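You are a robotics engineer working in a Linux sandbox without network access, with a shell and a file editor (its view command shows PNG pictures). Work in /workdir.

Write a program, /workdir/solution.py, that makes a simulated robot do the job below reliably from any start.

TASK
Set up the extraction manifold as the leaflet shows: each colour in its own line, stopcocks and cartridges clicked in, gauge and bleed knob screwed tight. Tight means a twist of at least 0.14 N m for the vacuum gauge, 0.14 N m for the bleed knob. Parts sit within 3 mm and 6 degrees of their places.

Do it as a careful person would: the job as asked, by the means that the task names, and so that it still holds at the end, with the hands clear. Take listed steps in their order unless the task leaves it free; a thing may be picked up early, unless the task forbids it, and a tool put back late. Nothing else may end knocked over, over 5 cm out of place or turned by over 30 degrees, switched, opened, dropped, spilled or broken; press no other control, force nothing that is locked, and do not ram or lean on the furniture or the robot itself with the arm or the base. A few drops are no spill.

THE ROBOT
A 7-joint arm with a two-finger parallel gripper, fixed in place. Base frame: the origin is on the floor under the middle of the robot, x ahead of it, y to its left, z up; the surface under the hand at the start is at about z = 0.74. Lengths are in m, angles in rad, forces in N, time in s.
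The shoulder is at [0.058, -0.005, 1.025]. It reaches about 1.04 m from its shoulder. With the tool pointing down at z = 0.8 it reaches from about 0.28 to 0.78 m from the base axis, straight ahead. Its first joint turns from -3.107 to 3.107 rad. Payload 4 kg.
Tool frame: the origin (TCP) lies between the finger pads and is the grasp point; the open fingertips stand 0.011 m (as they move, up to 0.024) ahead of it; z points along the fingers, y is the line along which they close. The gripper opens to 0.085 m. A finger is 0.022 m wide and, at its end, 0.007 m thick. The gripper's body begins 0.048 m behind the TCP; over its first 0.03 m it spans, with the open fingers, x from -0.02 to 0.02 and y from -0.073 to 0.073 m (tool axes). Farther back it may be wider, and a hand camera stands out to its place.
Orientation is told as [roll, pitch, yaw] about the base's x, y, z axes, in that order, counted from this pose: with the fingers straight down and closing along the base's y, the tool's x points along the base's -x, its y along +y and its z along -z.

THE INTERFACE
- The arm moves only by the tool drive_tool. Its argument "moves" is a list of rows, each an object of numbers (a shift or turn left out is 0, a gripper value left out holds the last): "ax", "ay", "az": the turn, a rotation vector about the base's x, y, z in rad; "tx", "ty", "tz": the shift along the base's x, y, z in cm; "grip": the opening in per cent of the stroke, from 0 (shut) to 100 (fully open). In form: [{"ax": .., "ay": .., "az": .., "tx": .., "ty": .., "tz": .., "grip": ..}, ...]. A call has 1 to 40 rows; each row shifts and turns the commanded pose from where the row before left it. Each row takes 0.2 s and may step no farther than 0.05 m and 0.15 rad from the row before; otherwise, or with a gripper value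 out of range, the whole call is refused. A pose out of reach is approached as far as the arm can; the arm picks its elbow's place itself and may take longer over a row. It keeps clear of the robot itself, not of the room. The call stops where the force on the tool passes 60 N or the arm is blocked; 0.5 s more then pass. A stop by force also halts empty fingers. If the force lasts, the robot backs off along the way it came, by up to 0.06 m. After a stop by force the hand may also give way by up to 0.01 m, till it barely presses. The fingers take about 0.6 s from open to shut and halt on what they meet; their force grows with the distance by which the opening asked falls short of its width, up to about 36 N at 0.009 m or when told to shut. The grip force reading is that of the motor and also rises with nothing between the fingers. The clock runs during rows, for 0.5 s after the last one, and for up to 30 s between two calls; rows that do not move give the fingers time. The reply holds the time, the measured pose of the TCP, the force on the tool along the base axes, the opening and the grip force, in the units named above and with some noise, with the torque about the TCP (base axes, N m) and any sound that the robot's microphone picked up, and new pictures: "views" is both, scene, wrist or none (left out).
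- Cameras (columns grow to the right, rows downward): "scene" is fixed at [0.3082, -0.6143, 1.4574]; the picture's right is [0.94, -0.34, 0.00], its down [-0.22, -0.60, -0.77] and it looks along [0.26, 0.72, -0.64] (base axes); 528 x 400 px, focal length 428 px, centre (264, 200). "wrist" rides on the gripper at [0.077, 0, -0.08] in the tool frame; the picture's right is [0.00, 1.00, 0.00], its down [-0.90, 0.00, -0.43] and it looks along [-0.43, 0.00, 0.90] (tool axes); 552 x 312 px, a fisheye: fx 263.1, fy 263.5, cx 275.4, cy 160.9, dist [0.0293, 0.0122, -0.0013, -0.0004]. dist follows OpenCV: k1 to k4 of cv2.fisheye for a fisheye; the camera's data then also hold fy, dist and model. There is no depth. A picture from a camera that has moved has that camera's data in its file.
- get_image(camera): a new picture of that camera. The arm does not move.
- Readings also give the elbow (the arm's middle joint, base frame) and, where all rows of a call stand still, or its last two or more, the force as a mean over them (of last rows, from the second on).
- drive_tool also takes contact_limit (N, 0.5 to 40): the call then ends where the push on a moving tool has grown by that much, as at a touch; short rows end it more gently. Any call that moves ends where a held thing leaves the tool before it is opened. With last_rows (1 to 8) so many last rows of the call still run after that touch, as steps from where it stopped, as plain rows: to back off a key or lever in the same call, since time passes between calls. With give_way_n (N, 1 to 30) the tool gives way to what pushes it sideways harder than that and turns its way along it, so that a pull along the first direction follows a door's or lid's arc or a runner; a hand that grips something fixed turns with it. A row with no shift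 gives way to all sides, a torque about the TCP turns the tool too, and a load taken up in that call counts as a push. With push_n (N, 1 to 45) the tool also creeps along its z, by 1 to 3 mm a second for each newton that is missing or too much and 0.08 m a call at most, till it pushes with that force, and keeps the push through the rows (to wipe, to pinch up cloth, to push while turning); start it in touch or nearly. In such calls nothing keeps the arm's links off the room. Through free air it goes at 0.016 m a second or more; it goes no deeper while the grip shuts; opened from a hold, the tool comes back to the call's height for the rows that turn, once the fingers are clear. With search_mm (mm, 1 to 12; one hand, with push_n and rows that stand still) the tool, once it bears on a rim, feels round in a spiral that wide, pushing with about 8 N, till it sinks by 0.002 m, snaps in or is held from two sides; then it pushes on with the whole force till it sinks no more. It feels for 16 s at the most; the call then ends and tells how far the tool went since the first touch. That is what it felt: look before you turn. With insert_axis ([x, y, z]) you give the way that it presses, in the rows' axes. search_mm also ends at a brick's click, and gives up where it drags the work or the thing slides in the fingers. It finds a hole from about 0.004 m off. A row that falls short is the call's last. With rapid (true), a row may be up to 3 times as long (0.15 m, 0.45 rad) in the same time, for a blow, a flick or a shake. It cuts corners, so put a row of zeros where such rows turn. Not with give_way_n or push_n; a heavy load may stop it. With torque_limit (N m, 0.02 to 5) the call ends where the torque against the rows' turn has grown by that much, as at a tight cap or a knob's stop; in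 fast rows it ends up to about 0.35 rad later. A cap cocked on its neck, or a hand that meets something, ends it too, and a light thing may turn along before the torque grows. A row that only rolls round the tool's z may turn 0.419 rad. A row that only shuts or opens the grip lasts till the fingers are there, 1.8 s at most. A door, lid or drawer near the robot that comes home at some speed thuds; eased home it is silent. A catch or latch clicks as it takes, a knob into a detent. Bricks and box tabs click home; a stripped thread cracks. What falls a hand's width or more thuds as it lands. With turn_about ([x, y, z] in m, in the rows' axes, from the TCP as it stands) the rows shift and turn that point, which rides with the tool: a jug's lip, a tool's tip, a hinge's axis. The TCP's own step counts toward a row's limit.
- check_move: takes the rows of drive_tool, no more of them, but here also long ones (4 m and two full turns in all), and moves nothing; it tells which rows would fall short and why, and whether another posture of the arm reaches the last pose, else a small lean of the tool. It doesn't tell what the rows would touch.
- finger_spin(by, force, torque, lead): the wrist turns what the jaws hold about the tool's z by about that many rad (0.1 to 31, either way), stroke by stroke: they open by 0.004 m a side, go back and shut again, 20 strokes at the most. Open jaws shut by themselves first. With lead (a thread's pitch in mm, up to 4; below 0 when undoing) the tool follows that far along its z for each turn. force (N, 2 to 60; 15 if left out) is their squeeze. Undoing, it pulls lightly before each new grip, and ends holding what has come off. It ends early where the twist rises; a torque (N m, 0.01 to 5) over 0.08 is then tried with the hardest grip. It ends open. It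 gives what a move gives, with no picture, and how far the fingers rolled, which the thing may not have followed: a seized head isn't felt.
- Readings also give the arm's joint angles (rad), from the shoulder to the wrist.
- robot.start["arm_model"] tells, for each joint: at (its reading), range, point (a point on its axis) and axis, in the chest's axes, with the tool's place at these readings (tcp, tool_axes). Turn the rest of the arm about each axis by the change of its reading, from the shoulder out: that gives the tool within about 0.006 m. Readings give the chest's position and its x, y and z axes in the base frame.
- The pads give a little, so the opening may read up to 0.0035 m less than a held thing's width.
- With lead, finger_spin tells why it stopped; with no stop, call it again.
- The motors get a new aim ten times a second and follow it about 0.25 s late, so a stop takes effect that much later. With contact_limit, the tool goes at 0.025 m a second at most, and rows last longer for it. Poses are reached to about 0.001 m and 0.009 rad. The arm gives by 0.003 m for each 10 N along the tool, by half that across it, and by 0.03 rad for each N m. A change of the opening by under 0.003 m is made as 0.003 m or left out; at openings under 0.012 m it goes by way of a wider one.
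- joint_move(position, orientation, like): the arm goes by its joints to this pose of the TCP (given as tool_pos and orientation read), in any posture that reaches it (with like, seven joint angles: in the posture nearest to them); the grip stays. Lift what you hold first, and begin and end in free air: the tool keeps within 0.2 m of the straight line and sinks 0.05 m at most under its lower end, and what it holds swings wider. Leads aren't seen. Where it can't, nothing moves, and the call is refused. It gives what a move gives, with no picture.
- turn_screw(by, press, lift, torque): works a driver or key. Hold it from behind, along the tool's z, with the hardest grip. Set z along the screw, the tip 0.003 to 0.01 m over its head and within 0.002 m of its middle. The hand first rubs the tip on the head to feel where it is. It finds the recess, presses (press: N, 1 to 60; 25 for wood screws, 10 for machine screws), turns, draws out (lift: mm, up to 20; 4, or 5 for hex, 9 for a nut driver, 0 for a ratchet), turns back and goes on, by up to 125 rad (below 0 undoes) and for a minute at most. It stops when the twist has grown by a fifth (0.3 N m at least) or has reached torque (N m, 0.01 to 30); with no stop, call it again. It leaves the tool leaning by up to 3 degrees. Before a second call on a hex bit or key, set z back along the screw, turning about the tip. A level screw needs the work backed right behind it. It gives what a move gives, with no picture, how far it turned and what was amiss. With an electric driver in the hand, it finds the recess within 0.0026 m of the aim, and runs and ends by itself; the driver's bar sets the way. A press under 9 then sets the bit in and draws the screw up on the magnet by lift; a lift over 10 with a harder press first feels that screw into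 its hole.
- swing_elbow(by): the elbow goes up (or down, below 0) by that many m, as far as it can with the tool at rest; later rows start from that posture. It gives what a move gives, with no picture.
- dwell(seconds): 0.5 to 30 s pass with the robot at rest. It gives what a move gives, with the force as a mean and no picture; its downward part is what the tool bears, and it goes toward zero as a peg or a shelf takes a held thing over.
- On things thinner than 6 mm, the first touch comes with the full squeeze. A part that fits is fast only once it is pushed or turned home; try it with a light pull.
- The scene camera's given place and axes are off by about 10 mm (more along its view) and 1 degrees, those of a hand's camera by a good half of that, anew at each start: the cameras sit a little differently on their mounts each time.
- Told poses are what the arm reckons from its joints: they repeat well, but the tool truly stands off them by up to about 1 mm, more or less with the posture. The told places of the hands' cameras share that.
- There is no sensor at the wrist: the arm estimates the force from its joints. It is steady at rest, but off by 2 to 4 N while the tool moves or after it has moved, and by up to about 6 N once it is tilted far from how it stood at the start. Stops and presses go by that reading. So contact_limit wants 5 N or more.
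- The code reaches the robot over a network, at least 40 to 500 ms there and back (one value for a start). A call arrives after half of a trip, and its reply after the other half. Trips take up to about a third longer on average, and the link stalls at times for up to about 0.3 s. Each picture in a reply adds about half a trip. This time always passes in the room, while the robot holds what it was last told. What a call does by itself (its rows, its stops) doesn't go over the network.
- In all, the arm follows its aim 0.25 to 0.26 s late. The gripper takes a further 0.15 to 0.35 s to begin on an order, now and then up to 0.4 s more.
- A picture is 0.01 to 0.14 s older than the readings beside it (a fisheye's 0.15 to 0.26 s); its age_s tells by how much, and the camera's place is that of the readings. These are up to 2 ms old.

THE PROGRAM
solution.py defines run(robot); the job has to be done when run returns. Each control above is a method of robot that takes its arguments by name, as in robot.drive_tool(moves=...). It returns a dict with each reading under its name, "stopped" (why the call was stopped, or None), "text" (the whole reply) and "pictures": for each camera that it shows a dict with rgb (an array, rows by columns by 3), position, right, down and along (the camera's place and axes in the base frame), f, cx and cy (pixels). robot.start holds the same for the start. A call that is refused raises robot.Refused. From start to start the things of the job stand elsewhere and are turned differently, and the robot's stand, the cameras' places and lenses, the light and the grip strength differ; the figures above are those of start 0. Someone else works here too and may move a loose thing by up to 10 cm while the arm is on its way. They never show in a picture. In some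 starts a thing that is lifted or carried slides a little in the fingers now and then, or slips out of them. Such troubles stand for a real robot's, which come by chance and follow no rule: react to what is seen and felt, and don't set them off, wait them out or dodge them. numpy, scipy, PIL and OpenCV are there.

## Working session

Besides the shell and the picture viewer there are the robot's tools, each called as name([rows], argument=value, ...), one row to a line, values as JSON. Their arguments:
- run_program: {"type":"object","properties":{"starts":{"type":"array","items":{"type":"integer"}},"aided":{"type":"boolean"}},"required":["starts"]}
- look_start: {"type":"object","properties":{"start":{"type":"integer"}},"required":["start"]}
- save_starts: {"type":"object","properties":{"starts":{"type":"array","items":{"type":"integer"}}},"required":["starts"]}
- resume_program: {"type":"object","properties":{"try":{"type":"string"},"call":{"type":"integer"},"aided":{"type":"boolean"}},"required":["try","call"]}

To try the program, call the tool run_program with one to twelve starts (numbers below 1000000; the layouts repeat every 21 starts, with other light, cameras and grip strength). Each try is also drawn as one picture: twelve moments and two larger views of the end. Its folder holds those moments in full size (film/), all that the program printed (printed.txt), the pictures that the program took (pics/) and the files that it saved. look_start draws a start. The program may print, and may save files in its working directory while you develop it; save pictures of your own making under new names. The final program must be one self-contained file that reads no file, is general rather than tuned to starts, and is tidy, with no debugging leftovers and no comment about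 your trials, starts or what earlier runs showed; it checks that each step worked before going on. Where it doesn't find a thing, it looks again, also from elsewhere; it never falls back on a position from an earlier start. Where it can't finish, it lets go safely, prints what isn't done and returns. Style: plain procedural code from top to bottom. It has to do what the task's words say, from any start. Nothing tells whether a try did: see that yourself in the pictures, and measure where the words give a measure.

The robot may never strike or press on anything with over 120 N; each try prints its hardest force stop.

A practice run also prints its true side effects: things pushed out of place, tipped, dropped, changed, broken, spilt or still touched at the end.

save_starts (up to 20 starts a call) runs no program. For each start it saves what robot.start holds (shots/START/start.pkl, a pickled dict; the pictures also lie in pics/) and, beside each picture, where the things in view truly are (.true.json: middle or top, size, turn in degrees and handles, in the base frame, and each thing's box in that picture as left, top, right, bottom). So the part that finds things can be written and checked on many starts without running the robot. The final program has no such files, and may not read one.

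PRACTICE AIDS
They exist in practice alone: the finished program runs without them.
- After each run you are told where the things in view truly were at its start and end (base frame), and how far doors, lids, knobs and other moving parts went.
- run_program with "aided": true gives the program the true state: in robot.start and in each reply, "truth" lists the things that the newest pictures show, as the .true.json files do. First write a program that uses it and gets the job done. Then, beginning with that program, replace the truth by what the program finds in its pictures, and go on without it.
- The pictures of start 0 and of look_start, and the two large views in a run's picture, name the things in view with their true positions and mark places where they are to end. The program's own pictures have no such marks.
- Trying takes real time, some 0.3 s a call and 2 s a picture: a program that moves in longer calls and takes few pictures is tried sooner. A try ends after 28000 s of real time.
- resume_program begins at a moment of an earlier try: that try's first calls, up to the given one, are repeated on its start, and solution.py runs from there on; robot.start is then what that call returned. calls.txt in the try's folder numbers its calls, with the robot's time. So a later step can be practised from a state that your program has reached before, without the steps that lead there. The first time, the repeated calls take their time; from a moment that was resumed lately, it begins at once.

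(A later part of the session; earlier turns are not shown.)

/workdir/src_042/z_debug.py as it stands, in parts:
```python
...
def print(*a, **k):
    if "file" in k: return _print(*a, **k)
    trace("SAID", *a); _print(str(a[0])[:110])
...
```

```bash
cd /workdir && sed -n 760,1230p solution.py
```

```text
    lean = (np.arctan2(np.hypot(*wrist[:2]), wrist[2])
            - np.arctan2(FOREARM * np.sin(bend), UPPER_ARM + FOREARM * np.cos(bend)))
    M = inverse(pose(yaw=turn, pitch=lean + bend)) @ T @ pose(yaw=np.pi)
    twist, nod, roll = -np.arctan2(M[1, 2], M[0, 2]), np.arccos(np.clip(M[2, 2], -1, 1)), -np.arctan2(M[2, 1], -M[2, 0])
    both = (np.array([turn, lean, 0, bend, twist, nod, roll]),
            np.array([turn, lean, 0, bend, wrap(twist + np.pi), -nod, wrap(roll + np.pi)]))
    return max(both, key=lambda joints: min(leeway(joints), 0.3) - 0.05 * abs(joints[4]))


def leeway(joints):
    """How far the joints are from their limits and the elbow from straight."""
    return min((LIMITS - abs(joints)).min(), joints[3] - 0.2)


def tool_at(joints):
    """The tool's pose at these joint angles."""
    elbow = pose(*SHOULDER, *joints[:2]) @ pose(z=UPPER_ARM, yaw=-joints[2], pitch=joints[3])
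    wrist = elbow @ pose(z=FOREARM, yaw=-joints[4], pitch=joints[5])
    return wrist @ pose(z=WRIST_TO_TCP, yaw=np.pi - joints[6])


def within_reach(T):
    """T, drawn in toward the robot as far as the arm's length and the wrist's bend need."""
    wrist = T[:3, 3] - WRIST_TO_TCP * T[:3, 2] - SHOULDER
    out = np.hypot(*wrist[:2])
    most = min(np.sqrt(max(0.729 ** 2 - wrist[2] ** 2, 0)), out)
    for allowed in most - np.arange(0, 0.2, 0.01):
        drawn = pose(*wrist[:2] * (allowed / out - 1)) @ T
        if abs(posture(drawn)[5]) < LIMITS[5] - 0.04:
            break
    return drawn


def note(reply):
    """Takes over a reply's readings. A part that has slipped out is first sought at the nearer end of its way."""
    tool = pose(*reply["tool_pos"])
    tool[:3, :3] = Rotation.from_euler("xyz", reply["orientation"]).as_matrix()
    state.update(tool=tool @ DOWN, gap=reply["finger_gap"], joints=np.array(reply["joint angles"]))
    name, things = state["held"], state["things"]
    if name and ("left the tool" in (reply["stopped"] or "") or state["gap"] < PARTS[name[0]].width - 0.003):
        things[name] = min(state["origin"], seat_of(name), key=lambda T: apart(T, things[name]))
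        state["fallen"].add(name)
        state["held"] = None
        raise Stuck("it slipped out of the fingers")
    if name:
        things[name] = state["tool"] @ state["hold"]
    return reply


def call(control, **arguments):
    return note(getattr(state["robot"], control)(**arguments))


def move(*goals, step=0.04, gap=None, **options):
    """Drives the tool in straight lines through the goals."""
    rows, here = [], state["tool"]
    for goal in goals:
        change = np.r_[goal[:3, 3] - here[:3, 3], unscrew(goal @ inverse(here))[3:]]
        count = int(max(1, np.ceil(np.linalg.norm(change[:3]) / step), np.ceil(np.linalg.norm(change[3:]) / 0.14)))
        change = change * [100, 100, 100, 1, 1, 1] / count
        rows += [dict(zip(("tx", "ty", "tz", "ax", "ay", "az"), change.tolist())) for _ in range(count)]
        here = goal
    if gap is not None:
        rows[0]["grip"] = min(100 * gap / OPEN, 100)
    for first in range(0, len(rows), 40):
        reply = call("drive_tool", moves=rows[first:first + 40], **options)
        if reply["stopped"]:
            break
    return reply


def jaws(gap):
    return call("drive_tool", moves=[{"grip": float(np.clip(100 * gap / OPEN, 0, 100))}])


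def photograph():
    """A picture from the hand camera, with the arm at rest."""
    raw = call("drive_tool", moves=[{}], views="wrist")["pictures"]["wrist"]
    picture = develop(raw, state["tool"], state["gap"], state["gain"])
    if state["gain"] is None:
        state["gain"] = picture["gain"]
    picture["pose"] = picture["told"] @ state["mount"]
    return picture


# ---------------------------------------------------------------- keeping clear

def called(name):
    return name[0] if len(name) == 1 else f"{name[0]} of the {COLOURS[name[1]]} line"


def others(*names):
    """The shapes of all known things but these, where they are."""
    return [placed(shape_of(*name), T) for name, T in state["things"].items() if name not in names]


def obstacles(*names):
    """One shape of the room and all things but these, without what is only printed on them."""
    shape = joined(others(*names) + [solids(state["room"])])
    return picked(shape, shape[1].min(1) > 0.0003)


@functools.lru_cache(None)
def outside_of(name, spacing=0.012):
    """Points all over a thing, in its own frame, without margins."""
    return np.insert(np.concatenate([surface(*piece[:3], spacing) for piece in zip(*shape_of(*name))]), 3, 0, axis=1)


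def laden_hand():
    """The hand as it is, with what it holds."""
    body = hand(round(state["gap"], 3))
    if state["held"]:
        body = np.r_[body, np.insert(apply(state["hold"], outside_of(state["held"])[:, :3]), 3, 0, axis=1)]
    return body


def clearance(body, T, shape):
    """The least distance between the shape and the body's points, if the body is at T."""
    return (distances(shape, apply(T, body[:, :3])) - body[:, 3]).min()


def ease(T, rise=0.03):
    """How well the arm can work at T and a little above: about 0.5 at best, minus infinity if not at all."""
    joints = posture(T)
    room = min(leeway(joints), leeway(posture(raised(T, rise))))
    if room < 0.05 or T[2, 2] > -0.55:
        return -np.inf
    lean, stiff_wrist = np.arccos(min(-T[2, 2], 1)), max(0.3 - abs(joints[5]), 0)
    return 0.5 * min(room / 0.45, 1) - 0.6 * lean - 0.02 * abs(joints[6]) - stiff_wrist


def crowding(T, gap, shape, back=UP):
    """How tight it is for the hand to come to T, at last from this direction: 0 to 1, infinity if it would touch."""
    least = 0.015
    for offset in (0 * back, 0.012 * back, 0.03 * back, 0.06 * back, 0.06 * back + 0.04 * UP):
        least = min(least, clearance(hand(round(gap, 3)), pose(*offset) @ T, shape))
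        if least < 0.001:
            return np.inf
    return 1 - np.sqrt(least / 0.015)


def best_of(options, loss):
    """Of the options (merit, item), the one whose merit is highest after its item's loss."""
    best = (-np.inf, None)
    for merit, item in sorted(options, key=lambda option: -option[0]):
        if merit > best[0]:
            best = max(best, (merit - loss(item), item), key=lambda option: option[0])
    return best


def ascent(T, level):
    """Poses from T up to a level, drawing in where the arm can't reach."""
    rise = level - T[2, 3]
    return [within_reach(raised(T, height)) for height in np.linspace(0, rise, int(np.ceil(rise / 0.035)) + 1)[1:]] \
        if rise > 0.002 else []


def travel(goal):
    """Takes the hand, with what it holds, up, across and down to the goal.

    A long way leads over whatever low thing may have been put there unseen.
    """
    body, shape, start = laden_hand(), obstacles(state["held"]), state["tool"]
    wanted = min(clearance(body, start, shape), clearance(body, goal, shape), 0.02) - 0.002
    if abs(posture(goal) - posture(start)).max() < 0.35 and abs(posture(goal) - state["joints"]).max() < 0.7 and all(
            clearance(body, start @ screw(share * unscrew(inverse(start) @ goal)), shape) > wanted
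            for share in np.linspace(0, 1, 8)):
        return follow([goal])
    routes, unseen = [], TABLE + min(0.03 + apart(start, goal) / 2, 0.1)
    cluttered = joined([shape, solids([box(0.2, 1.2, -1, 1, 0.6, unseen, PLAIN)])])
    for level in np.arange(min(start[2, 3], goal[2, 3]), 1.2, 0.025):
        up, down = ascent(start, level), ascent(goal, level)
        first, last = ([start] + up)[-1], ([goal] + down)[-1]
        begin = state["joints"] + (posture(first) - posture(start)) * [1, 1, 0, 1, 0, 0, 0]
        begin[5] -= np.cos(begin[4]) * (begin - state["joints"])[[1, 3]].sum()
        error = first[:3, 3] - tool_at(begin)[:3, 3]
        across = [pose(*(1 - share) * error) @ tool_at(begin + share * (posture(last) - begin))
                  for share in np.linspace(0, 1, 21)]
        margin = min([clearance(body, T, cluttered) - 0.022 for T in across]
                     + [clearance(body, T, shape) - min(wanted, 0.002) for T in up + down])
        routes.append((min(margin, 0), -level, up, across, down))
        if margin >= 0:
            break
    _, _, up, across, down = max(routes, key=lambda route: route[:2])
    if up:
        follow(up)
    arrived(by_joints(across[-1]) or move(*across[1:]), across[-1])
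    if down:
        follow(down[-2::-1] + [goal])


def by_joints(goal):
    """The reply to a move by the joints; None if it is refused."""
    orientation = Rotation.from_matrix((goal @ DOWN)[:3, :3]).as_euler("xyz")
    try:
        return call("joint_move", position=goal[:3, 3].tolist(), orientation=orientation.tolist(),
                    like=posture(goal).tolist())
    except state["robot"].Refused:
        return None


def follow(path):
    """Drives along a free path. Where the arm falls short, it tries short steps, and then its joints."""
    goal, reply = path[-1], move(*path)
    if apart(state["tool"], goal) > 0.01 and not reply["stopped"]:
        reply = move(goal, step=0.01)
    if apart(state["tool"], goal) > 0.01 and not reply["stopped"]:
        reply = by_joints(goal) or reply
    arrived(reply, goal)


def arrived(reply, goal, within=0.01):
    if apart(state["tool"], goal) > within:
        raise Stuck(f"the arm stopped short ({reply['stopped'] or 'out of reach'})")


def view_pose(point, distance, yaw, lean):
    """The tool's pose from which the camera looks at the point."""
    return pose(*point, yaw, lean) @ DOWN @ pose(*-(CAMERA + distance * SIGHT))


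def overhead(x, y):
    """A picture straight down from high over the table."""
    travel(within_reach(view_pose((x, y, TABLE), 0.4, np.pi, 0.447)))
    return photograph()


def look_at(point, distance, yaw=np.pi, lean=0.0):
    """A picture of the point from about that distance and lean, the yaw counted from the point's bearing."""
    body, shape, options = laden_hand(), obstacles(state["held"]), []
    for more, turn, tip in itertools.product((0, 0.03, 0.07, 0.12), (0, -0.3, 0.3, -0.8, 0.8), (0, 0.3, 0.6)):
        T = within_reach(view_pose(point, distance + more, np.arctan2(point[1], point[0]) + yaw + turn, lean + tip))
        off = np.linalg.norm(np.cross(point - apply(T, CAMERA), T[:3, :3] @ SIGHT))
        folded = max(posture(T)[3] - 2.25, 0)
        options.append((min(ease(T, 0), -1) - 10 * (more + off) - abs(turn) - tip - 5 * folded, T))
    _, T = best_of(options, lambda T: 0 if clearance(body, T, shape) > 0.025 else np.inf)
    if T is None:
        return overhead(*point[:2])
    travel(T)
    return photograph()


# ---------------------------------------------------------------- knowing where things are

SEEN = 0.26     # the share of its edges that a thing shows at least

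# The flat tops on which a small part may rest: half length, half width and height.
TOPS = {("holder",): (0.089, 0.044, 0.018), ("rack",): (0.089, 0.044, 0.034), ("lid",): (0.112, 0.048, 0.0184)}


def family(name):
    """A thing and all that stands in or on it."""
    return [name] + [kin for part, host in state["on"].items() if host == name for kin in family(part)]


def figure(name):
    """The shape of a thing's family, in the thing's own frame."""
    back = inverse(state["things"][name])
    return joined([placed(shape_of(*kin), back @ state["things"][kin]) for kin in family(name)])


def shift(name, T):
    """Notes a thing's new pose. Its family goes along."""
    change = T @ inverse(state["things"][name])
    for kin in family(name):
        state["things"][kin] = change @ state["things"][kin]


def floor_under(kind, T):
    """The height of the table, or of the flat top that bears a small part at T."""
    for top in TOPS.keys() & state["things"].keys() if kind in HEIGHT else ():
        x, y, z = apply(inverse(state["things"][top]), middle_of(kind, T))
        if abs(x) < TOPS[top][0] and abs(y) < TOPS[top][1] and z > TOPS[top][2]:
            return state["things"][top][2, 3] + TOPS[top][2]
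    return TABLE


def confirmed(name, pictures, least=SEEN):
    """Whether the pictures show the thing near its known pose, which is then corrected."""
    kind, T = name[0], state["things"][name]
    fallen, floor = name in state["fallen"], floor_under(kind, T)
    T, share = recognise(kind, shape_of(*name), T, pictures, others(name), fallen, floor)
    if share > least:
        shift(name, T)
    return share > least


def overview(between=False):
    """Pictures of all the table, from a grid of places over it or from between these."""
    rows, columns = (np.arange(between / 2, count + 0.1) for count in (2, 3))
    return [overhead(0.40 + 0.17 * row, state["end"] - 0.17 - 0.23 * column)
            for column in columns for row in rows[::(-1) ** int(column)]]


def seek(name, pictures, low, high, rejected=()):
    """Takes the likeliest place in an area for the thing's, and gives the share of its edges that show there.

    A small part is also sought on the holder and, if it has fallen, on the other flat tops.
    """
    kind, things, fallen = name[0], state["things"], name in state["fallen"]
    shape, blockers = figure(name) if name in things else shape_of(*name), others(*family(name)) + list(rejected)
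    plan = plan_of(pictures, np.maximum(low, state["area"][0]), np.minimum(high, state["area"][1]), blockers)
    tried = guesses(plan, shape, rests_of(kind, fallen, TABLE))
    for top in [top for top in list(TOPS)[:3 if fallen else 1] if top in things and kind in HEIGHT]:
        middle, floor = things[top][:2, 3], things[top][2, 3] + TOPS[top][2]
        plan = plan_of(pictures, middle - 0.12, middle + 0.12, others(name, top) + list(rejected))
        tried += [(score, T) for score, T in guesses(plan, shape, rests_of(kind, fallen, floor))
                  if floor_under(kind, T) == floor]
    if name in things and not (rejected and kind in HEIGHT):
        tried.append((tried[0][0], things[name]))
    T, _ = likeliest(kind, shape, tried, pictures, blockers)
    if T is None:
        raise Stuck(f"the {called(name)} can't be seen")
    T, share = recognise(kind, shape, T, pictures, blockers, fallen, floor_under(kind, T))
    if name in things:
        shift(name, T)
    things[name] = T
    return share


def as_shown(name, picture, point):
    """A thing's pose, corrected a little about a point by one picture, and which of its edge points were met."""
    spreads = (0.0005, 0.0005, 0.0004, 0, 0, 0.002)
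    return fit(shape_of(*name), state["things"][name], [picture], spreads, pose(*point), others(name))


def recheck(name, picture, point):
    """Takes over where a picture shows a thing, if it does so clearly. Gives which edge points were met."""
    T, met = as_shown(name, picture, point)
    if len(met) > 50 and share_of(met) > 0.38:
        shift(name, raised(T, state["things"][name][2, 3] - T[2, 3]))
    return met


def close_looks(name):
    """Two pictures of a thing's known place, from different sides."""
    point = middle_of(name[0], state["things"][name])
    if name[0] in HEIGHT:
        return [look_at(point, 0.17, yaw, 0.1) for yaw in (2.3, -2.3)]
    across = yaw_of(state["things"][name]) - np.arctan2(point[1], point[0])
    return [look_at(point, 0.23, across + side, 0) for side in (np.pi / 2, -np.pi / 2)]


def in_sight(name, least=SEEN):
    """Whether close looks show a thing near its known pose, which is then corrected."""
    pictures = close_looks(name)
    return confirmed(name, pictures[1:], least) and confirmed(name, pictures, least)


def locate(name):
    """Makes sure of a thing's pose.

    If it is gone, it is sought (with what it stands in) nearby and then all over the table,
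    leaving out what was mistaken for it.
    """
    if in_sight(name, 0.55 if name in state["fallen"] else SEEN):
        return
    base = name
    while base in state["on"]:
        base = state["on"][base]
    known = state["things"][base]
    x, y, _ = middle_of(base[0], known)
    pictures = [look_at(np.array([x, y, TABLE]), 0.36, yaw, 0.3) for yaw in (-1.9, np.pi, 1.9)]
    seek(base, pictures, (x - 0.2, y - 0.2), (x + 0.2, y + 0.2))
    if in_sight(name):
        return
    for between, tries in ((False, 2), (True, 4), (False, 8)):
        shift(base, known)
        pictures, rejected = overview(between), []
        for _ in range(tries):
            seek(base, pictures, *state["area"], rejected)
            if in_sight(name):
                return
            x, y, z = middle_of(base[0], state["things"][base])
            rejected.append(solids([cylinder(0.02, z - 0.02, z + 0.02, PLAIN, x, y)]))
        state["fallen"].add(base)
    shift(base, known)
    raise Lost(f"the {called(name)} can't be found")


def explore():
    """Finds the table's ends and gives pictures of all of it. A shelf stands beyond its left end."""
    pictures = []
    for y in (-0.1, 0.1, 0.3, 0.5):
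        pictures.append(overhead(0.45, y))
        end = state["end"] = table_edge(pictures, (0.36, -0.3), (0.6, 0.8), 1, 1)
        if end is not None:
            break
    else:
        raise Stuck("the table's end can't be seen")
    state["room"].append(box(0, 1.2, end + 0.02, end + 0.5, 0, 2, PLAIN))
    pictures = overview()
    front = table_edge(pictures, (0.1, -0.3), (0.5, 0.2), 0, -1)
    if front is None:
        raise Stuck("the table's front can't be seen")
    state["room"].append(box(front + 0.68, front + 1, -1, 1, 0, 2, PLAIN))
    state["area"] = np.array([[front + 0.025, end - 1.1], [front + 0.66, end - 0.02]])
    return pictures


def calibrate(pictures, close):
    """Learns from pictures of the lid how the camera sits on its mount. Gives the share of its edges that were met."""
    lid = state["things"]["lid",]
    views = close + best_views(pictures, lid[:3, 3], max(7 - len(close), 4))
    state["mount"], share = calibrated(views, shape_of("lid"), lid, state["mount"])
    for picture in pictures + close:
        picture["pose"] = picture["told"] @ state["mount"]
    return share


def sort_rack():
    """Tells which colour stands in which place of the rack."""
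    name, things = ("full rack",), state["things"]
    locate(name)
    pictures = close_looks(name)
    confirmed(name, pictures)
    rack = things["rack",] = things.pop(name)
    for kind, row in ROWS.items():
        places = [rack @ pose(x, row, 0.004) for x in SLOTS]
        shares = np.array([[share_of(settle(kind, shape_of(kind, line), T, pictures, [])[1]) for T in places]
                           for line in range(4)])
        order = max(itertools.permutations(range(4)), key=lambda order: shares[range(4), order].sum())
        for line, slot in enumerate(order):
            things[kind, line], state["on"][kind, line] = places[slot], ("rack",)


def survey():
    """Calibrates the camera and finds all things."""
    large = [("lid",), ("carrier",), ("chamber",), ("leaflet",), ("apparatus",), ("full rack",), ("holder",)]
    far = [(0.33, 1.7, 0.2), (0.33, -1.7, 0.2)]
    near = [(0.18, yaw, 0) for yaw in (-0.55, -2.3)] + [(0.18, np.pi, 0.6)] + [(0.18, yaw, 0) for yaw in (2.3, 0.55)]
    pictures = explore()
    for _ in range(3):
        state["things"], close = {}, []
        seek(("lid",), pictures, *state["area"])
        for looks in (far, near):
            calibrate(pictures, close)
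            for name in large:
                seek(name, pictures, *state["area"])
            close += [look_at(middle_of("lid", state["things"]["lid",]), *look) for look in looks]
        if calibrate(pictures, close) > 0.5:
            break
        state["mount"] = np.eye(4)
        pictures = overview()
    else:
        raise Stuck("the camera can't be calibrated")
    for name in large:
        confirmed(name, pictures)
    small = [name for kind in ("stopcock", "gauge", "bleed knob", "cup") for name in STEPS if name[0] == kind]
    for name in [name for name in small if seek(name, pictures, *state["area"]) < 0.4]:
        locate(name)
    sort_rack()
    plan = plan_of(pictures, *state["area"], others())
    marks = np.maximum(evidence(plan, TABLE, TINTED, 0.003), evidence(plan, TABLE, DARK, 0.003))
    state["litter"] = plan["grid"][marks > 0.75]


# ---------------------------------------------------------------- taking hold

TURNS = np.arange(24) * np.pi / 12
FLATS = (np.arange(8) + 0.5) * np.pi / 4    # of a stopcock's hub
BODY, HANDLE = [0, 1, 2], [3, 4]            # a stopcock's pieces

# The tool's pose, the width between the pads, whether the part can be set upright from this grip,
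# how much worse it is than the best one, and the direction from which the hand comes to it.
Grip = collections.namedtuple("Grip", "tool width final drawback back", defaults=[UP])


def tilt_of(T):
    return np.arccos(np.clip(T[2, 2], -1, 1))
```

```bash
cd /workdir && sed -n 1230,1560p solution.py
```

```text
def to_be_righted(kind, T):
    """Whether a part has to be turned toward upright on the table before it can be set in."""
    return kind in ("tube", *STUDS) or not lies(T)


def grips(kind, T):
    """The ways to hold a part that is at T, the best first. From the final ones it can be set upright."""
    part, floor = PARTS[kind], floor_under(kind, T)

    def skimming(level, width, turn, lean, final, drawback):
        """The pads' lowest corners lie under this level of the part and clear its floor."""
        x, y, z = apply(T, [0, 0, level])
        corner = pose(x, y, max(z - 0.011, floor + 0.0012), heading_of(T) + turn, lean)
        return Grip(corner @ DOWN @ pose(np.copysign(0.011, lean), 0, -fingertip(width)), width, final, drawback)

    def pinches(turns, offsets, drawback):
        """On as much of the part as lies between the pads; the worse if it is askew or widest at their edges."""
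        *place, height = middle_of(kind, T)
        for lean, turn, share in itertools.product((0, 0.25, -0.25, 0.5, -0.5, 0.785, -0.785), turns, offsets):
            lift = 0.011 * np.sin(lean)
            tips = (pose(*place, max(height - 0.011, floor + 0.0012) + abs(lift), heading_of(T) + turn)
                    @ pose(share * (0.007 + 0.15 * HEIGHT[kind] * np.cos(turn) ** 2) - lift, pitch=lean) @ DOWN)
            x, y, z = apply(inverse(tips) @ T, outside_of((kind, 0), 0.003)[:, :3]).T
            between, inner = (y[np.minimum(0.011 - abs(x), -z) > inset] for inset in (-0.001, 0.003))
            if len(inner):
                width = np.ptp(between)
                unsteady = 150 * (width - np.ptp(inner)) + 2.5 * np.sin(2 * turn) ** 4 * lies(T) + 0.2 * abs(share)
                tool = tips @ pose(0, between.min() + width / 2, -fingertip(width))
                yield Grip(tool, width, False, drawback + unsteady, -tool[:3, 2])

    hub = 0.0335 if kind == "stopcock" else max(part.level + 0.003, 0.0195)
    if stands(T):
        for lean, yaw in itertools.product((0, 0.15, 0.3, 0.45, 0.6, 0.785), TURNS):
            tips = pose(*apply(T, [0, 0, part.level + 0.009 * lean * (kind == "lid")]), yaw, lean) @ DOWN
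            yield Grip(tips @ pose(z=-fingertip(part.width)), part.width, True, 0)
    elif not lies(T):
        yield from (skimming(hub, 0.026 if kind == "stopcock" else part.width, turn, 0.96, True, 0) for turn in TURNS)
        yield from pinches(TURNS[::2], [0], 1.5)
    elif kind in STUDS:
        yield skimming(hub, part.width, 0, min(max(tilt_of(T) / 2, tilt_of(T) - 0.6), 0.96), True, 0)
        yield from pinches((0, np.pi), (0, 0.5, -0.5), 1.5)
    else:
        yield skimming(hub, part.width, 0, 0.785, True, 0)
        yield skimming(hub - 0.0024, part.width, 0, 0.96, True, 0.1)
        yield skimming(hub + 0.014, part.width, 0, 0, False, 0)
        yield skimming(hub - 0.008, part.width, np.pi, 0, False, 0)
        yield from pinches(TURNS if kind == "stopcock" else (0, np.pi), (0, 0.5, -0.5, 1, -1), 0.5)


def seat_of(name):
    """Where a part comes to rest in its place, before it is pushed or screwed home."""
    part = PARTS[name[0]]
    x, y = STUDS.get(name[0], (LINES[name[1]] if len(name) > 1 else 0, 0))
    return state["things"][part.host,] @ pose(x, y, part.height)


def placing(name, hold):
    """The merit and the tool's pose of the best way to set a part in from this hold."""
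    part, shape = PARTS[name[0]], obstacles(name)
    if name[0] in STUDS and hold[2, 2] > -0.998:
        return -np.inf, None
    goals = [seat_of(name) @ pose(yaw=turn) @ inverse(hold) for turn in (TURNS if name[0] in HEIGHT else [0])]
    return best_of([(ease(T, part.depth + 0.03), T) for T in goals], lambda T: crowding(T, part.width + 0.01, shape))


def tightness(way, shape):
    """How much a grip suffers from what stands around; steeply so in the last millimetres."""
    tight = crowding(way.tool, way.width + 0.011, shape, way.back)
    return tight + 8 * max(tight - 0.55, 0)


def choose_grip(name):
    """The best grip, its number and whether the part has to be put aside after it; None if there is no room."""
    T, shape, onward = state["things"][name], obstacles(name), {}

    def loss(option):
        way, number, aside = option
        tight, hold = tightness(way, shape), inverse(way.tool) @ T
        if aside or tight == np.inf:
            return tight
        key = round(hold[0, 2], 1) if name[0] in HEIGHT else number
        if key not in onward:
            onward[key] = placing(name, hold)[0]
        return tight + 0.5 - onward[key]

    options = []
    for number, way in enumerate(grips(name[0], T)):
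        merit = ease(way.tool, 0.06) - way.drawback - 2 * state["missed"][name, number]
        detour = 2 if way.final and not stands(T) and to_be_righted(name[0], T) else 3
        options += [(merit - detour, (way, number, True))] + [(merit, (way, number, False))] * way.final
    return best_of(options, loss)[1]


def way_out():
    """The nearest pose of the tool, level with the present one, from which the held part can go straight up."""
    body, shape, start = laden_hand(), obstacles(state["held"]), state["tool"]
    least = min(clearance(body, raised(start, 0.005), shape) - 0.002, 0.003)
    for distance, turn in itertools.product(np.arange(0, 0.11, 0.02), TURNS[::2]):
        across = [pose(d * np.cos(turn), d * np.sin(turn)) @ start for d in np.linspace(0, distance, 5)]
        path = [raised(T, 0.005) for T in across] + [raised(across[-1], up) for up in np.arange(0.015, 0.1, 0.01)]
        if ease(across[-1]) > -np.inf and all(clearance(body, T, shape) > least for T in path):
            return across[-1]
    return start


def take(name):
    """Picks a part up. Gives whether it has to be put aside and taken again."""
    kind, things = name[0], state["things"]
    if kind in STUDS and name in state["on"]:
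        raise Stuck("it is caught on its thread")
    for attempt in range(4):
        locate(name)
        planned, choice = things[name], choose_grip(name)
        if choice is None:
            raise Stuck("there is no room to take hold of it")
        way, number, aside = choice
        jaws(max(way.width + 0.011, 0.045))
        travel(pose(*0.06 * way.back) @ way.tool)
        met = recheck(name, photograph(), middle_of(kind, planned))
        if share_of(met) > 0.2 - 0.04 * attempt and apart(planned, things[name]) < 0.005:
            break
    else:
        raise Stuck("it looks different from each side")
    way = way._replace(tool=pose(*middle_of(kind, things[name]) - middle_of(kind, planned)) @ way.tool)
    state["missed"][name, number] += 1
    move(pose(*0.04 * way.back) @ way.tool, gap=way.width + 0.011)
    move(pose(*0.025 * way.back) @ way.tool)
    arrived(move(way.tool, step=0.005, contact_limit=8), way.tool, 0.003)
    jaws(way.width - 0.005 if kind == "cup" or aside else 0)
    if PARTS[kind].width < state["gap"] < way.width - 0.004:
        jaws(PARTS[kind].width - 0.005)
    if not PARTS[kind].width - 0.003 < state["gap"] < way.width + 0.003:
        state["fallen"].add(name)
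        raise Stuck("the fingers missed it")
    state["missed"].clear()
    state["fallen"].discard(name)
    hold = inverse(state["tool"]) @ things[name]
    if way.final:
        hold = screw([0, 0, 0, *np.cross(hold[:3, 2], hold[:3, 2] * [1, 0, 1])]) @ hold
        hold[1, 3] = 0
    state["on"].pop(name, None)
    state.update(held=name, hold=hold, grasped=hold)
    free = way_out()
    righting = min(tilt_of(things[name]), np.pi / 2) if way.final and to_be_righted(kind, things[name]) else 0
    state.update(origin=free @ hold, rest=free @ pose(pitch=-righting) @ hold)
    if apart(free, state["tool"]) > 0.01:
        move(raised(state["tool"], 0.005), raised(free, 0.005), step=0.005, contact_limit=8)
    move(*ascent(state["tool"], state["tool"][2, 3] + 0.05), step=0.02)
    return aside


def let_go():
    """Opens the fingers and draws them up."""
    state["held"] = None
    jaws(state["gap"] + 0.01)
    move(*ascent(state["tool"], state["tool"][2, 3] + 0.04), step=0.02)


def put_down(T):
    """Lowers the held part till it rests, about at T, and lets go."""
    goal = T @ inverse(state["hold"])
    travel(raised(goal, 0.05))
    move(raised(goal, -0.001), step=0.005, contact_limit=6)
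    let_go()


def unload():
    """Frees the hand after a mishap: a part that isn't in its seat goes back where it was taken from."""
    try:
        if state["held"] and state["held"] not in state["on"]:
            put_down(state["origin"])
    except Stuck as trouble:
        print(f"While putting a part back: {trouble}.")
    let_go()


def from_chamber(T):
    return distances(placed(shape_of("chamber"), state["things"]["chamber",]), T[None, :3, 3], 0.2)[0]


def spare_place(name, kept_free):
    """A place on the table for the held part, clear of the shapes to be kept free, where it is easy to take again."""
    shape, body, back = joined([obstacles(name)] + kept_free), outside_of(name), inverse(state["hold"])
    rest, lowest = state["rest"], apply(state["rest"], body[:, :3])[:, 2].min()
    rest = inverse(pose(*middle_of(name[0], rest)[:2], lowest - TABLE, heading_of(rest))) @ rest
    standing, options = picked(shape, shape[0][:, 2, 3] > TABLE), []
    for x, y in itertools.product(*(np.arange(a + 0.04, b - 0.04, 0.03) for a, b in state["area"].T)):
        tidy = (abs(state["litter"] - (x, y)).max(1) > 0.025 + HEIGHT.get(name[0], 0) / 2).all()
        for turn in TURNS[::2] if tidy and 0.35 < np.hypot(x, y) < 0.75 else ():
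            T = pose(x, y, 0, np.arctan2(y, x) + turn) @ rest
            to_edge = (apply(T, body[:, :3])[:, :2] - state["area"][0]).min() + 0.02
            room = min(clearance(body[::3], T, standing), to_edge)
            if room > 0.015:
                onward = 0 if stands(T) else max(ease(next(grips(name[0], T)).tool, 0.06), -3)
                merit = ease(T @ back) + onward + 30 * room + 3 * min(from_chamber(T), 0.12)
                options.append((merit - apart(T, state["origin"]), T))
    _, T = best_of(options, lambda T: crowding(T @ back, state["gap"] + 0.01, shape)
                   + (0 if stands(T) else crowding(next(grips(name[0], T)).tool, 0.045, shape)))
    if T is None:
        raise Stuck("there is no room to put it aside")
    return T


def put_aside(name, kept_free):
    take(name)
    put_down(spare_place(name, kept_free))


def movable_parts():
    """The parts that stand in nothing and that there is room to take."""
    return [name for name in state["things"] if name[0] in PARTS and name not in state["on"] and choose_grip(name)]


def nearest(names, points):
    """Of these things, the one that is nearest to the points, and its distance."""
    return min(((name, distances(placed(shape_of(*name), state["things"][name]), points, 0.2).min()) for name in names),
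               key=lambda entry: entry[1], default=(None, np.inf))


def make_room(name):
    """Puts aside the nearest loose part that hems a part in."""
    point = middle_of(name[0], state["things"][name])
    other, distance = nearest(movable_parts(), point[None])
    if distance < 0.1:
        put_aside(other, [solids([cylinder(0.1, TABLE, TABLE + 0.1, PLAIN, *point[:2])])])


# ---------------------------------------------------------------- setting in

def regard_hold(picture):
    """Corrects how the held part sits in the fingers, in which it may have slid or tipped. Gives whether it shows.

    One picture hardly tells its distance, so it is taken to have moved sideways only where it is seen
    from above and that fits much better.
    """
    name, tool = state["held"], state["tool"]
    frame, grasped = pose(*apply(tool, [0, 0, 0.015]), yaw_of(tool)), tool @ state["grasped"]

    def best_fit(asides, spreads):
        found = []
        for aside, drop in itertools.product(asides, (0, 0.006, -0.006, 0.012)):
            start = frame @ pose(aside, 0, -drop) @ inverse(frame) @ grasped
            T, met = fit(shape_of(*name), start, [picture], spreads, frame, others(name))
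            found.append((share_of(met) - 10 * abs(drop), T))
        return max(found, key=lambda entry: entry[0])

    slender = name[0] in HEIGHT and name[0] != "stopcock"
    tip, spin = 0.003 if slender and stands(state["origin"]) else 0.03, 0 if slender else 0.15
    spreads = (0.0001, 0, 0.003, 0, 0, 0) if name[0] in STUDS else (0.0003, 0.0006, 0.003, tip, tip, spin)
    share, T = best_fit([0], spreads)
    freer, slid = best_fit((0, 0.006, -0.006, 0.011, -0.011), (0.003, 0.0006, 0.003, tip, 0.05, spin))
    moved = abs((inverse(frame) @ slid @ inverse(grasped) @ frame)[0, 3])
    sideways = tool[2, 2] < -0.85 and moved > 0.004 and freer > max(share + 0.12, 0.4)
    if sideways:
        share, T, state["grasped"] = freer, slid, inverse(tool) @ slid
    if share > SEEN:
        state["things"][name], state["hold"] = T, inverse(tool) @ T
    if sideways and name[0] in STUDS or share <= SEEN and name[0] not in HEIGHT:
        raise Stuck("it has shifted in the fingers")
    return share > SEEN


def lined_up(name):
    """The tool's pose that brings the held part to its seat; a round part keeps its turn."""
    seat = seat_of(name)
    if name[0] in HEIGHT:
        seat = seat @ pose(yaw=yaw_of(inverse(seat) @ state["things"][name]))
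    return seat @ inverse(state["hold"])


def hover(name):
    """Brings the held part over its seat. Gives whether the thing that takes it seems to be there."""
    _, goal = placing(name, state["hold"])
    if goal is None:
        raise Stuck("there is no room to set it in")
    travel(raised(goal, PARTS[name[0]].depth + 0.03))
    picture = photograph()
    met = recheck((PARTS[name[0]].host,), picture, seat_of(name)[:3, 3])
    regard_hold(picture)
    return len(met) <= 50 or share_of(met) > SEEN


def set_in(name):
    """Lowers the held part into its seat, looking at both on the way.

    Where it meets the rim, it is tried a little nearer or farther, which the pictures tell least well.
    """
    part = PARTS[name[0]]
    if not hover(name):
        locate((part.host,))
        hover(name)
    nudges = [(along, 0) for along in (0, 1, -1, 2, -2, 3, -3)]
    nudges += itertools.product((0.5, -0.5, 1.5, -1.5), (0.8, -0.8))
    for along, across in nudges:
        move(raised(lined_up(name), part.depth + 0.01), step=0.01)
        picture = photograph()
        recheck((part.host,), picture, seat_of(name)[:3, 3])
        regard_hold(picture)
        goal = pose(*apply(pose(yaw=yaw_of(state["tool"])), [0.0013 * along, 0.0013 * across, 0])) @ lined_up(name)
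        move(raised(goal, part.depth + 0.005), step=0.003)
        if part.depth > 0.02:
            move(raised(goal, 0.008), step=0.005, contact_limit=6)
        reply = move(raised(goal, -0.009), step=0.002, contact_limit=6)
        left = state["tool"][2, 3] - goal[2, 3]
        allowed = max(part.depth / 2, 0.003) + 0.005 * (name[0] in STUDS)
        if reply["stopped"] and (click_cartridge(name) if name[0] == "cartridge" else left < allowed):
            state["on"][name] = (part.host,)
            return
        move(raised(goal, part.depth + 0.02), step=0.01)
    raise Stuck("it doesn't go in")


def clicks():
    """Pushes the held part down firmly. Gives whether it clicked."""
    reply = move(raised(state["tool"], -0.03), step=0.0015, contact_limit=31)
    return "snap" in reply["text"]


def click_cartridge(name):
    """Pushes the held cartridge home. Gives whether it is in, rather than on the stopcock's rim.

    If it goes in but slides in the fingers before it clicks, the shut fingers press on its top.
    """
    seat = seat_of(name)
    if not clicks():
        seen = regard_hold(photograph())
        if not seen or apart(state["things"][name], seat) > 0.004 or tilt_of(state["things"][name]) > 0.07:
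            return False
        state["on"][name] = ("lid",)
```

```bash
cd /workdir && sed -n 1560,1872p solution.py
```

```text
        state["on"][name] = ("lid",)
        let_go()
        jaws(0)
        top = pose(*apply(seat, [0, 0, HEIGHT["cartridge"] + 0.014]) - state["tool"][:3, 3]) @ state["tool"]
        move(top @ pose(z=-fingertip(0)))
        pressed = clicks()
        let_go()
        if not (pressed or sits(name)):
            state["fallen"].add(name)
            raise Stuck("it doesn't click in")
    state["held"], state["things"][name] = None, seat
    return True


def handle_contrast(picture, name, turns):
    """For each turn of a stopcock in its port: how much its lever's place stands out from what lies behind."""
    shape, home, eye = shape_of(*name), seat_of(name), picture["pose"][:3, 3]
    error = as_shown(("lid",), picture, home[:3, 3])[0] @ inverse(state["things"]["lid",])
    point, ticks = middle_of("stopcock", error @ home), np.arange(-0.021, 0.021, 0.00035)
    grid = point + np.stack(np.meshgrid(ticks, ticks), -1) @ np.linalg.svd([point - eye])[2][1:]
    layers, pixels, grid = picture["layers"], project(picture, grid).astype(np.float32), grid.reshape(-1, 3)
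    ink = cv2.remap(3 * layers[TINTED] - layers[DARK], pixels, None, cv2.INTER_LINEAR).ravel()
    scene = placed(joined([placed(picked(shape, BODY), home)] + others(name)), error)
    behind, depth = cast(in_front(scene, eye, grid), eye, grid)
    for piece in np.unique(behind):
        ink[behind == piece] -= np.median(ink[behind == piece]) + 0.2
    sights = (cast(placed(picked(shape, HANDLE), error @ home @ pose(yaw=turn)), eye, grid) for turn in turns)
    return np.array([ink[(piece == 1) & (reach < depth)].sum() for piece, reach in sights])


def handle_turn(name):
    """How far the handle of a stopcock in its port is turned from the front.

    It shows best from behind it on either side, against the white lid; so the looks are repeated
    if it is found far from where it was expected.
    """
    things, point = state["things"], middle_of("stopcock", seat_of(name))
    for _ in range(3):
        expected = yaw_of(things[name])
        behind = expected - np.pi / 2 - np.arctan2(point[1], point[0])
        pictures, turn = [look_at(point, 0.15, behind + side, -0.1) for side in (1.1, -1.1)], 0
        recheck(("lid",), pictures[1], point)
        for turns in (np.arange(-np.pi, np.pi, 0.1), np.arange(-0.15, 0.151, 0.015)):
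            turn += turns[sum(handle_contrast(picture, name, turn + turns) for picture in pictures).argmax()]
        things[name] = seat_of(name) @ pose(yaw=turn)
        if abs(wrap(yaw_of(things[name]) - expected)) < 0.35:
            break
    return wrap(turn)


def click_stopcock(name):
    """Turns a stopcock that stands loose in its port till its handle faces the front, and clicks it in.

    It is held by two of its hub's eight flats, as it would roll in any other grip.
    """
    part, shape = PARTS["stopcock"], obstacles(name)

    def above(yaw):
        return seat_of(name) @ pose(z=part.level, yaw=yaw) @ DOWN @ pose(z=-fingertip(part.width))

    def sweep(yaw):
        return posture(above(yaw))[6] - posture(above(yaw + turn))[6]

    for attempt in range(6):
        turn = handle_turn(name)
        _, flat = best_of([(ease(above(yaw)) + ease(above(yaw + turn)) - 0.2 * abs(sweep(yaw)), yaw) for yaw in FLATS],
                          lambda yaw: crowding(above(yaw + turn), part.width + 0.011, shape))
        if flat is None:
            raise Stuck("there is no room to turn it")
        jaws(part.width + 0.011)
        travel(raised(above(flat + turn), 0.025))
        arrived(move(above(flat + turn), step=0.005, contact_limit=8), above(flat + turn), 0.003)
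        jaws(0)
        state.update(held=name, hold=inverse(state["tool"]) @ state["things"][name])
        move(*[above(flat + turn + share * sweep(flat)) for share in (0.25, 0.5, 0.75) if abs(turn) > 0.5], above(flat))
        if abs(turn) < 0.06 + 0.02 * attempt and clicks():
            state["held"], state["things"][name] = None, raised(seat_of(name), -0.001)
            return
        let_go()
    raise Stuck("it doesn't click in")


def screw_tight(name):
    """Screws the held part down till the twist is well over what is asked. Takes it off again if that fails."""
    state["held"], rolled, thread = None, 0, (PARTS[name[0]].height - 0.0805) / 0.00125 * 2 * np.pi
    while rolled < 2 * thread:
        reply = call("finger_spin", by=12, force=20, torque=0.2, lead=1.25)
        rolled += max(abs(reply["fingers rolled"]), 1)
        if "rose to the torque" in (reply["stopped"] or ""):
            if rolled > 0.6 * thread:
                state["things"][name] = raised(seat_of(name), 0.0805 - PARTS[name[0]].height)
                return
            break
    for _ in range(4):
        call("finger_spin", by=-15, force=20, lead=-1.25)
        if state["gap"] < PARTS[name[0]].width + 0.003:
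            state["held"] = name
            state["on"].pop(name)
            put_down(state["origin"])
            break
    raise Stuck("its thread doesn't take")


def sits(name):
    """Whether a look shows a loose part in its place. What it shows is kept."""
    point = middle_of(name[0], seat_of(name))
    for yaw in (np.pi, 2.0, -2.0):
        picture = look_at(point, 0.17 if name[0] in HEIGHT else 0.23, yaw, 0.1)
        recheck((PARTS[name[0]].host,), picture, point)
        home = seat_of(name)
        spreads = (0.001, 0.001, 0.001, 0.003, 0.003, 0.02)
        T, met = fit(shape_of(*name), home, [picture], spreads, pose(*point), others(name))
        if share_of(met) > SEEN and apart(T, home) < 0.003:
            state["things"][name] = raised(T, home[2, 3] - T[2, 3])
            return True
    return False


def install(name):
    """Brings a part to its place and makes it fast; starts over where that goes wrong.

    A click or the twist tells that a part is fast. The others get a look.
    """
    kind, reason = name[0], "there is no hold from which to set it in"
    for attempt in range(9):
        try:
            if attempt and choose_grip(name) is None:
                make_room(name)
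            if kind not in HEIGHT:
                locate((PARTS[kind].host,))
            if take(name):
                put_down(spare_place(name, []))
                continue
            set_in(name)
            if kind == "stopcock":
                let_go()
                click_stopcock(name)
            if kind in STUDS:
                screw_tight(name)
            let_go()
            if kind in ("stopcock", "cartridge", *STUDS) or sits(name):
                return
            state["fallen"].add(name)
            raise Stuck("it doesn't sit in its place")
        except Stuck as trouble:
            reason = trouble
            unload()
            if isinstance(trouble, Lost) and name not in state["on"]:
                break
            if kind not in STUDS:
                state["on"].pop(name, None)
    raise Stuck(f"{called(name)}: {reason}")


# ---------------------------------------------------------------- bringing the chamber within reach

def beyond_reach(T):
    """How far the studs or ports of a chamber at T lie beyond where the hand works upright."""
    studs, ports = (np.hypot(*apply(T, points).T[:2]).max() for points in
                    ([(x, y, 0) for x, y in STUDS.values()], [(x, 0, 0) for x in LINES]))
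    return max(studs - 0.745, ports - 0.72)


def workable(T, ignored, margin):
    """Whether a chamber at T, once built up, would leave the hand room at its studs and at the parts near it."""
    name, things = ("chamber",), state["things"]
    shape = grown(obstacles(name, *ignored), margin)
    if any(crowding(T @ pose(x, y, 0.115, yaw) @ DOWN, 0.06, shape) > 0.3
           for x, y in STUDS.values() for yaw in TURNS[::3]):
        return False

    def trouble(part, shape):
        ways = [(-way.drawback, way) for way in grips(part[0], things[part]) if ease(way.tool, 0.06) > -np.inf]
        return -best_of(ways, lambda way: max(tightness(way, shape) - 0.5, 0))[0]

    for part in [part for part in STEPS if part not in ignored]:
        top = {"stopcock": 0.16, "cartridge": 0.22, "cup": 0.255}.get(part[0], 0.12)
        added = [box(-.112, .112, -.048, .048, .101, .12, PLAIN), box(-.087, .087, -.015, .015, .11, top, PLAIN),
                 box(.14, .18, -.05, .052, .08, .11, PLAIN)]
        built = placed(joined([shape_of(*name), solids(added)]), T)
        if distances(built, things[part][None, :3, 3], 0.13)[0] < 0.12:
            shape = obstacles(name, part, *STEPS[:STEPS.index(part)], *ignored)
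            if trouble(part, joined([shape, grown(built, margin)])) > max(trouble(part, shape) + 0.4, 0.9):
                return False
    return True


def footprint():
    """Points just over the table under all of the chamber, in its frame."""
    return outside_of(("chamber",))[::3] * [1, 1, 0, 0] + [0, 0, 0.01, 0]


def slide_path(ignored):
    """The shortest way over the table to a place where the chamber is easy to work on; None if there is none."""
    name = ("chamber",)
    start, shape, body, foot = state["things"][name], obstacles(name, *ignored), outside_of(name)[::3], footprint()
    standing = picked(shape, shape[0][:, 2, 3] > TABLE)
    least = min(clearance(body, start, standing) - 0.002, 0.008)

    def place(cell):
        return pose(0.02 * cell[0], 0.02 * cell[1]) @ start @ pose(yaw=0.12 * cell[2])

    queue, seen = [(0, [(0, 0, 0)])], set()
    while queue:
        cost, cells = heapq.heappop(queue)
        if cells[-1] in seen or max(map(abs, cells[-1])) > 14:
            continue
        seen.add(cells[-1])
        T = place(cells[-1])
        room = clearance(body, T, standing) if beyond_reach(T) < beyond_reach(start) + 0.03 else -1
        if room < least:
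            continue
        if beyond_reach(T) < -0.015 and clearance(foot, T, standing) > 0.015 and workable(T, ignored, 0.006):
            return [place(cell) for cell in cells]
        for step in itertools.product((-1, 0, 1), repeat=3):
            cell = tuple(a + b for a, b in zip(cells[-1], step))
            if cell not in seen:
                heapq.heappush(queue, (cost + np.linalg.norm(step) * (1 + 0.02 / max(room, 0.004)), cells + [cell]))
    return None


def make_way(path):
    """Puts aside the loose part that is most in the chamber's way."""
    swept = np.concatenate([apply(T, footprint()[:, :3]) for T in path[1:] or path])
    name, _ = nearest(movable_parts(), swept)
    put_aside(name, [placed(solids([box(-0.125, 0.19, -0.065, 0.08, 0, 0.11, PLAIN)]), T) for T in path])


def wall_grip(path):
    """The hold on one of the chamber's long walls that can follow the path farthest, and that much of the path."""
    shape, options = obstacles(("chamber",)), []
    for x, side, yaw, lean in itertools.product((0.02, -0.02, -0.05), (-1, 1), (0, np.pi), (0, 0.2, 0.4)):
        hold = pose(x, side * 0.0405, 0.082, yaw, lean) @ DOWN @ pose(z=-fingertip(0.008))
        way = list(itertools.takewhile(
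            lambda T: ease(T @ hold, 0.05) > -np.inf and crowding(T @ hold, 0.028, shape) < 1, path))
        if len(way) > 1:
            options.append((len(way) / 3 + min(ease(T @ hold, 0.05) for T in way) + 5 * x, hold, way))
    if not options:
        raise Stuck("there is no room to take hold of it")
    return max(options, key=lambda option: option[0])[1:]


def slide(hold, path):
    """Slides the empty chamber along the path, with the hand bearing some of its weight."""
    name = ("chamber",)
    jaws(0.028)
    travel(raised(path[0] @ hold, 0.045))
    if share_of(recheck(name, photograph(), path[0][:3, 3])) < 0.2:
        raise Stuck("it isn't where it was")
    arrived(move(path[0] @ hold, step=0.005, contact_limit=8), path[0] @ hold, 0.003)
    jaws(0)
    if 0.005 < state["gap"] < 0.012:
        move(*[raised(T @ hold, 0.005) for T in path], path[-1] @ hold, step=0.005, contact_limit=25)
        moved = state["tool"] @ inverse(hold)
        state["things"][name] = pose(*moved[:2, 3], TABLE, yaw_of(moved))
    let_go()


def bring_chamber():
    """Slides the chamber to a better place if it stands too far out or shuts a part in.

    Parts near it that need a second hold are put aside now, while it can still make way for them.
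    """
    name, things, reason = ("chamber",), state["things"], "it doesn't come within reach"
    for _ in range(12):
        try:
            locate(name)
            if beyond_reach(things[name]) < 0 and workable(things[name], [], 0):
                near = [part for part in movable_parts() if from_chamber(things[part]) < 0.1]
                awkward = [part for part in near if choose_grip(part)[2]]
                if not awkward:
                    return
                put_aside(awkward[0], [])
                continue
            path = slide_path([])
            if path is not None:
                slide(*wall_grip(path))
                continue
            path = slide_path(movable_parts())
            if path is None:
                break
            make_way(path)
        except Stuck as trouble:
            reason = trouble
            unload()
    if beyond_reach(things[name]) > 0.03:
        raise Stuck(f"chamber: {reason}")


# ---------------------------------------------------------------- the job

def run(robot):
    state.update(robot=robot, things={}, on={}, fallen=set(), missed=collections.Counter(), held=None,
                 mount=np.eye(4), gain=None, room=[box(0.2, 1.2, -1, 1, 0.6, TABLE - 0.008, PLAIN)])
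    note(robot.start)
    steps = list(STEPS)
    try:
        survey()
        bring_chamber()
        while steps:
            install(steps[0])
            steps.pop(0)
        steps = [("cup", line) for line in range(4) if not sits(("cup", line))]
        while steps:
            state["on"].pop(steps[0])
            install(steps[0])
            steps.pop(0)
        print("The manifold is set up.")
    except (Stuck, robot.Refused) as trouble:
        print(f"Stopped at: {trouble}. Not done: {', '.join(map(called, steps))}.")
        unload()
    move(*ascent(state["tool"], max(state["tool"][2, 3] + 0.03, 1.15)))
```

```bash
cd /workdir && cp -r src src_050 && awk 'length>120{print FILENAME": "FNR": "length}' solution.py; grep -n -i -E "truth|debug|DBG|open\(|pickle|TODO|start [0-9]|run 0" solution.py; python3 - <<'E'
import ast,re,collections
s=open('solution.py').read(); t=ast.parse(s)
names=collections.Counter(re.findall(r'[A-Za-z_]\w*',s))
for n in t.body:
    if isinstance(n,(ast.FunctionDef,ast.ClassDef)) and names[n.name]<2: print('unused',n.name)
    if isinstance(n,ast.Assign):
        for x in ast.walk(n.targets[0]):
            if isinstance(x,ast.Name) and names[x.id]<2: print('unused',x.id)
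for f in ast.walk(t):
    if isinstance(f,ast.FunctionDef):
        st={x.id for x in ast.walk(f) if isinstance(x,ast.Name) and isinstance(x.ctx,ast.Store)}|{a.arg for a in f.args.args}
        ld={x.id for x in ast.walk(f) if isinstance(x,ast.Name) and isinstance(x.ctx,ast.Load)}
        if st-ld-{'_'}: print(f.name,st-ld-{'_'})
E
ls runs | tail -3; df -h /workdir | tail -1
```

```text
unused YELLOW
unused GREEN
050_start2110
050_start2116
050_start2123
/dev/vda        252G  8.8G   73G  11% /
```

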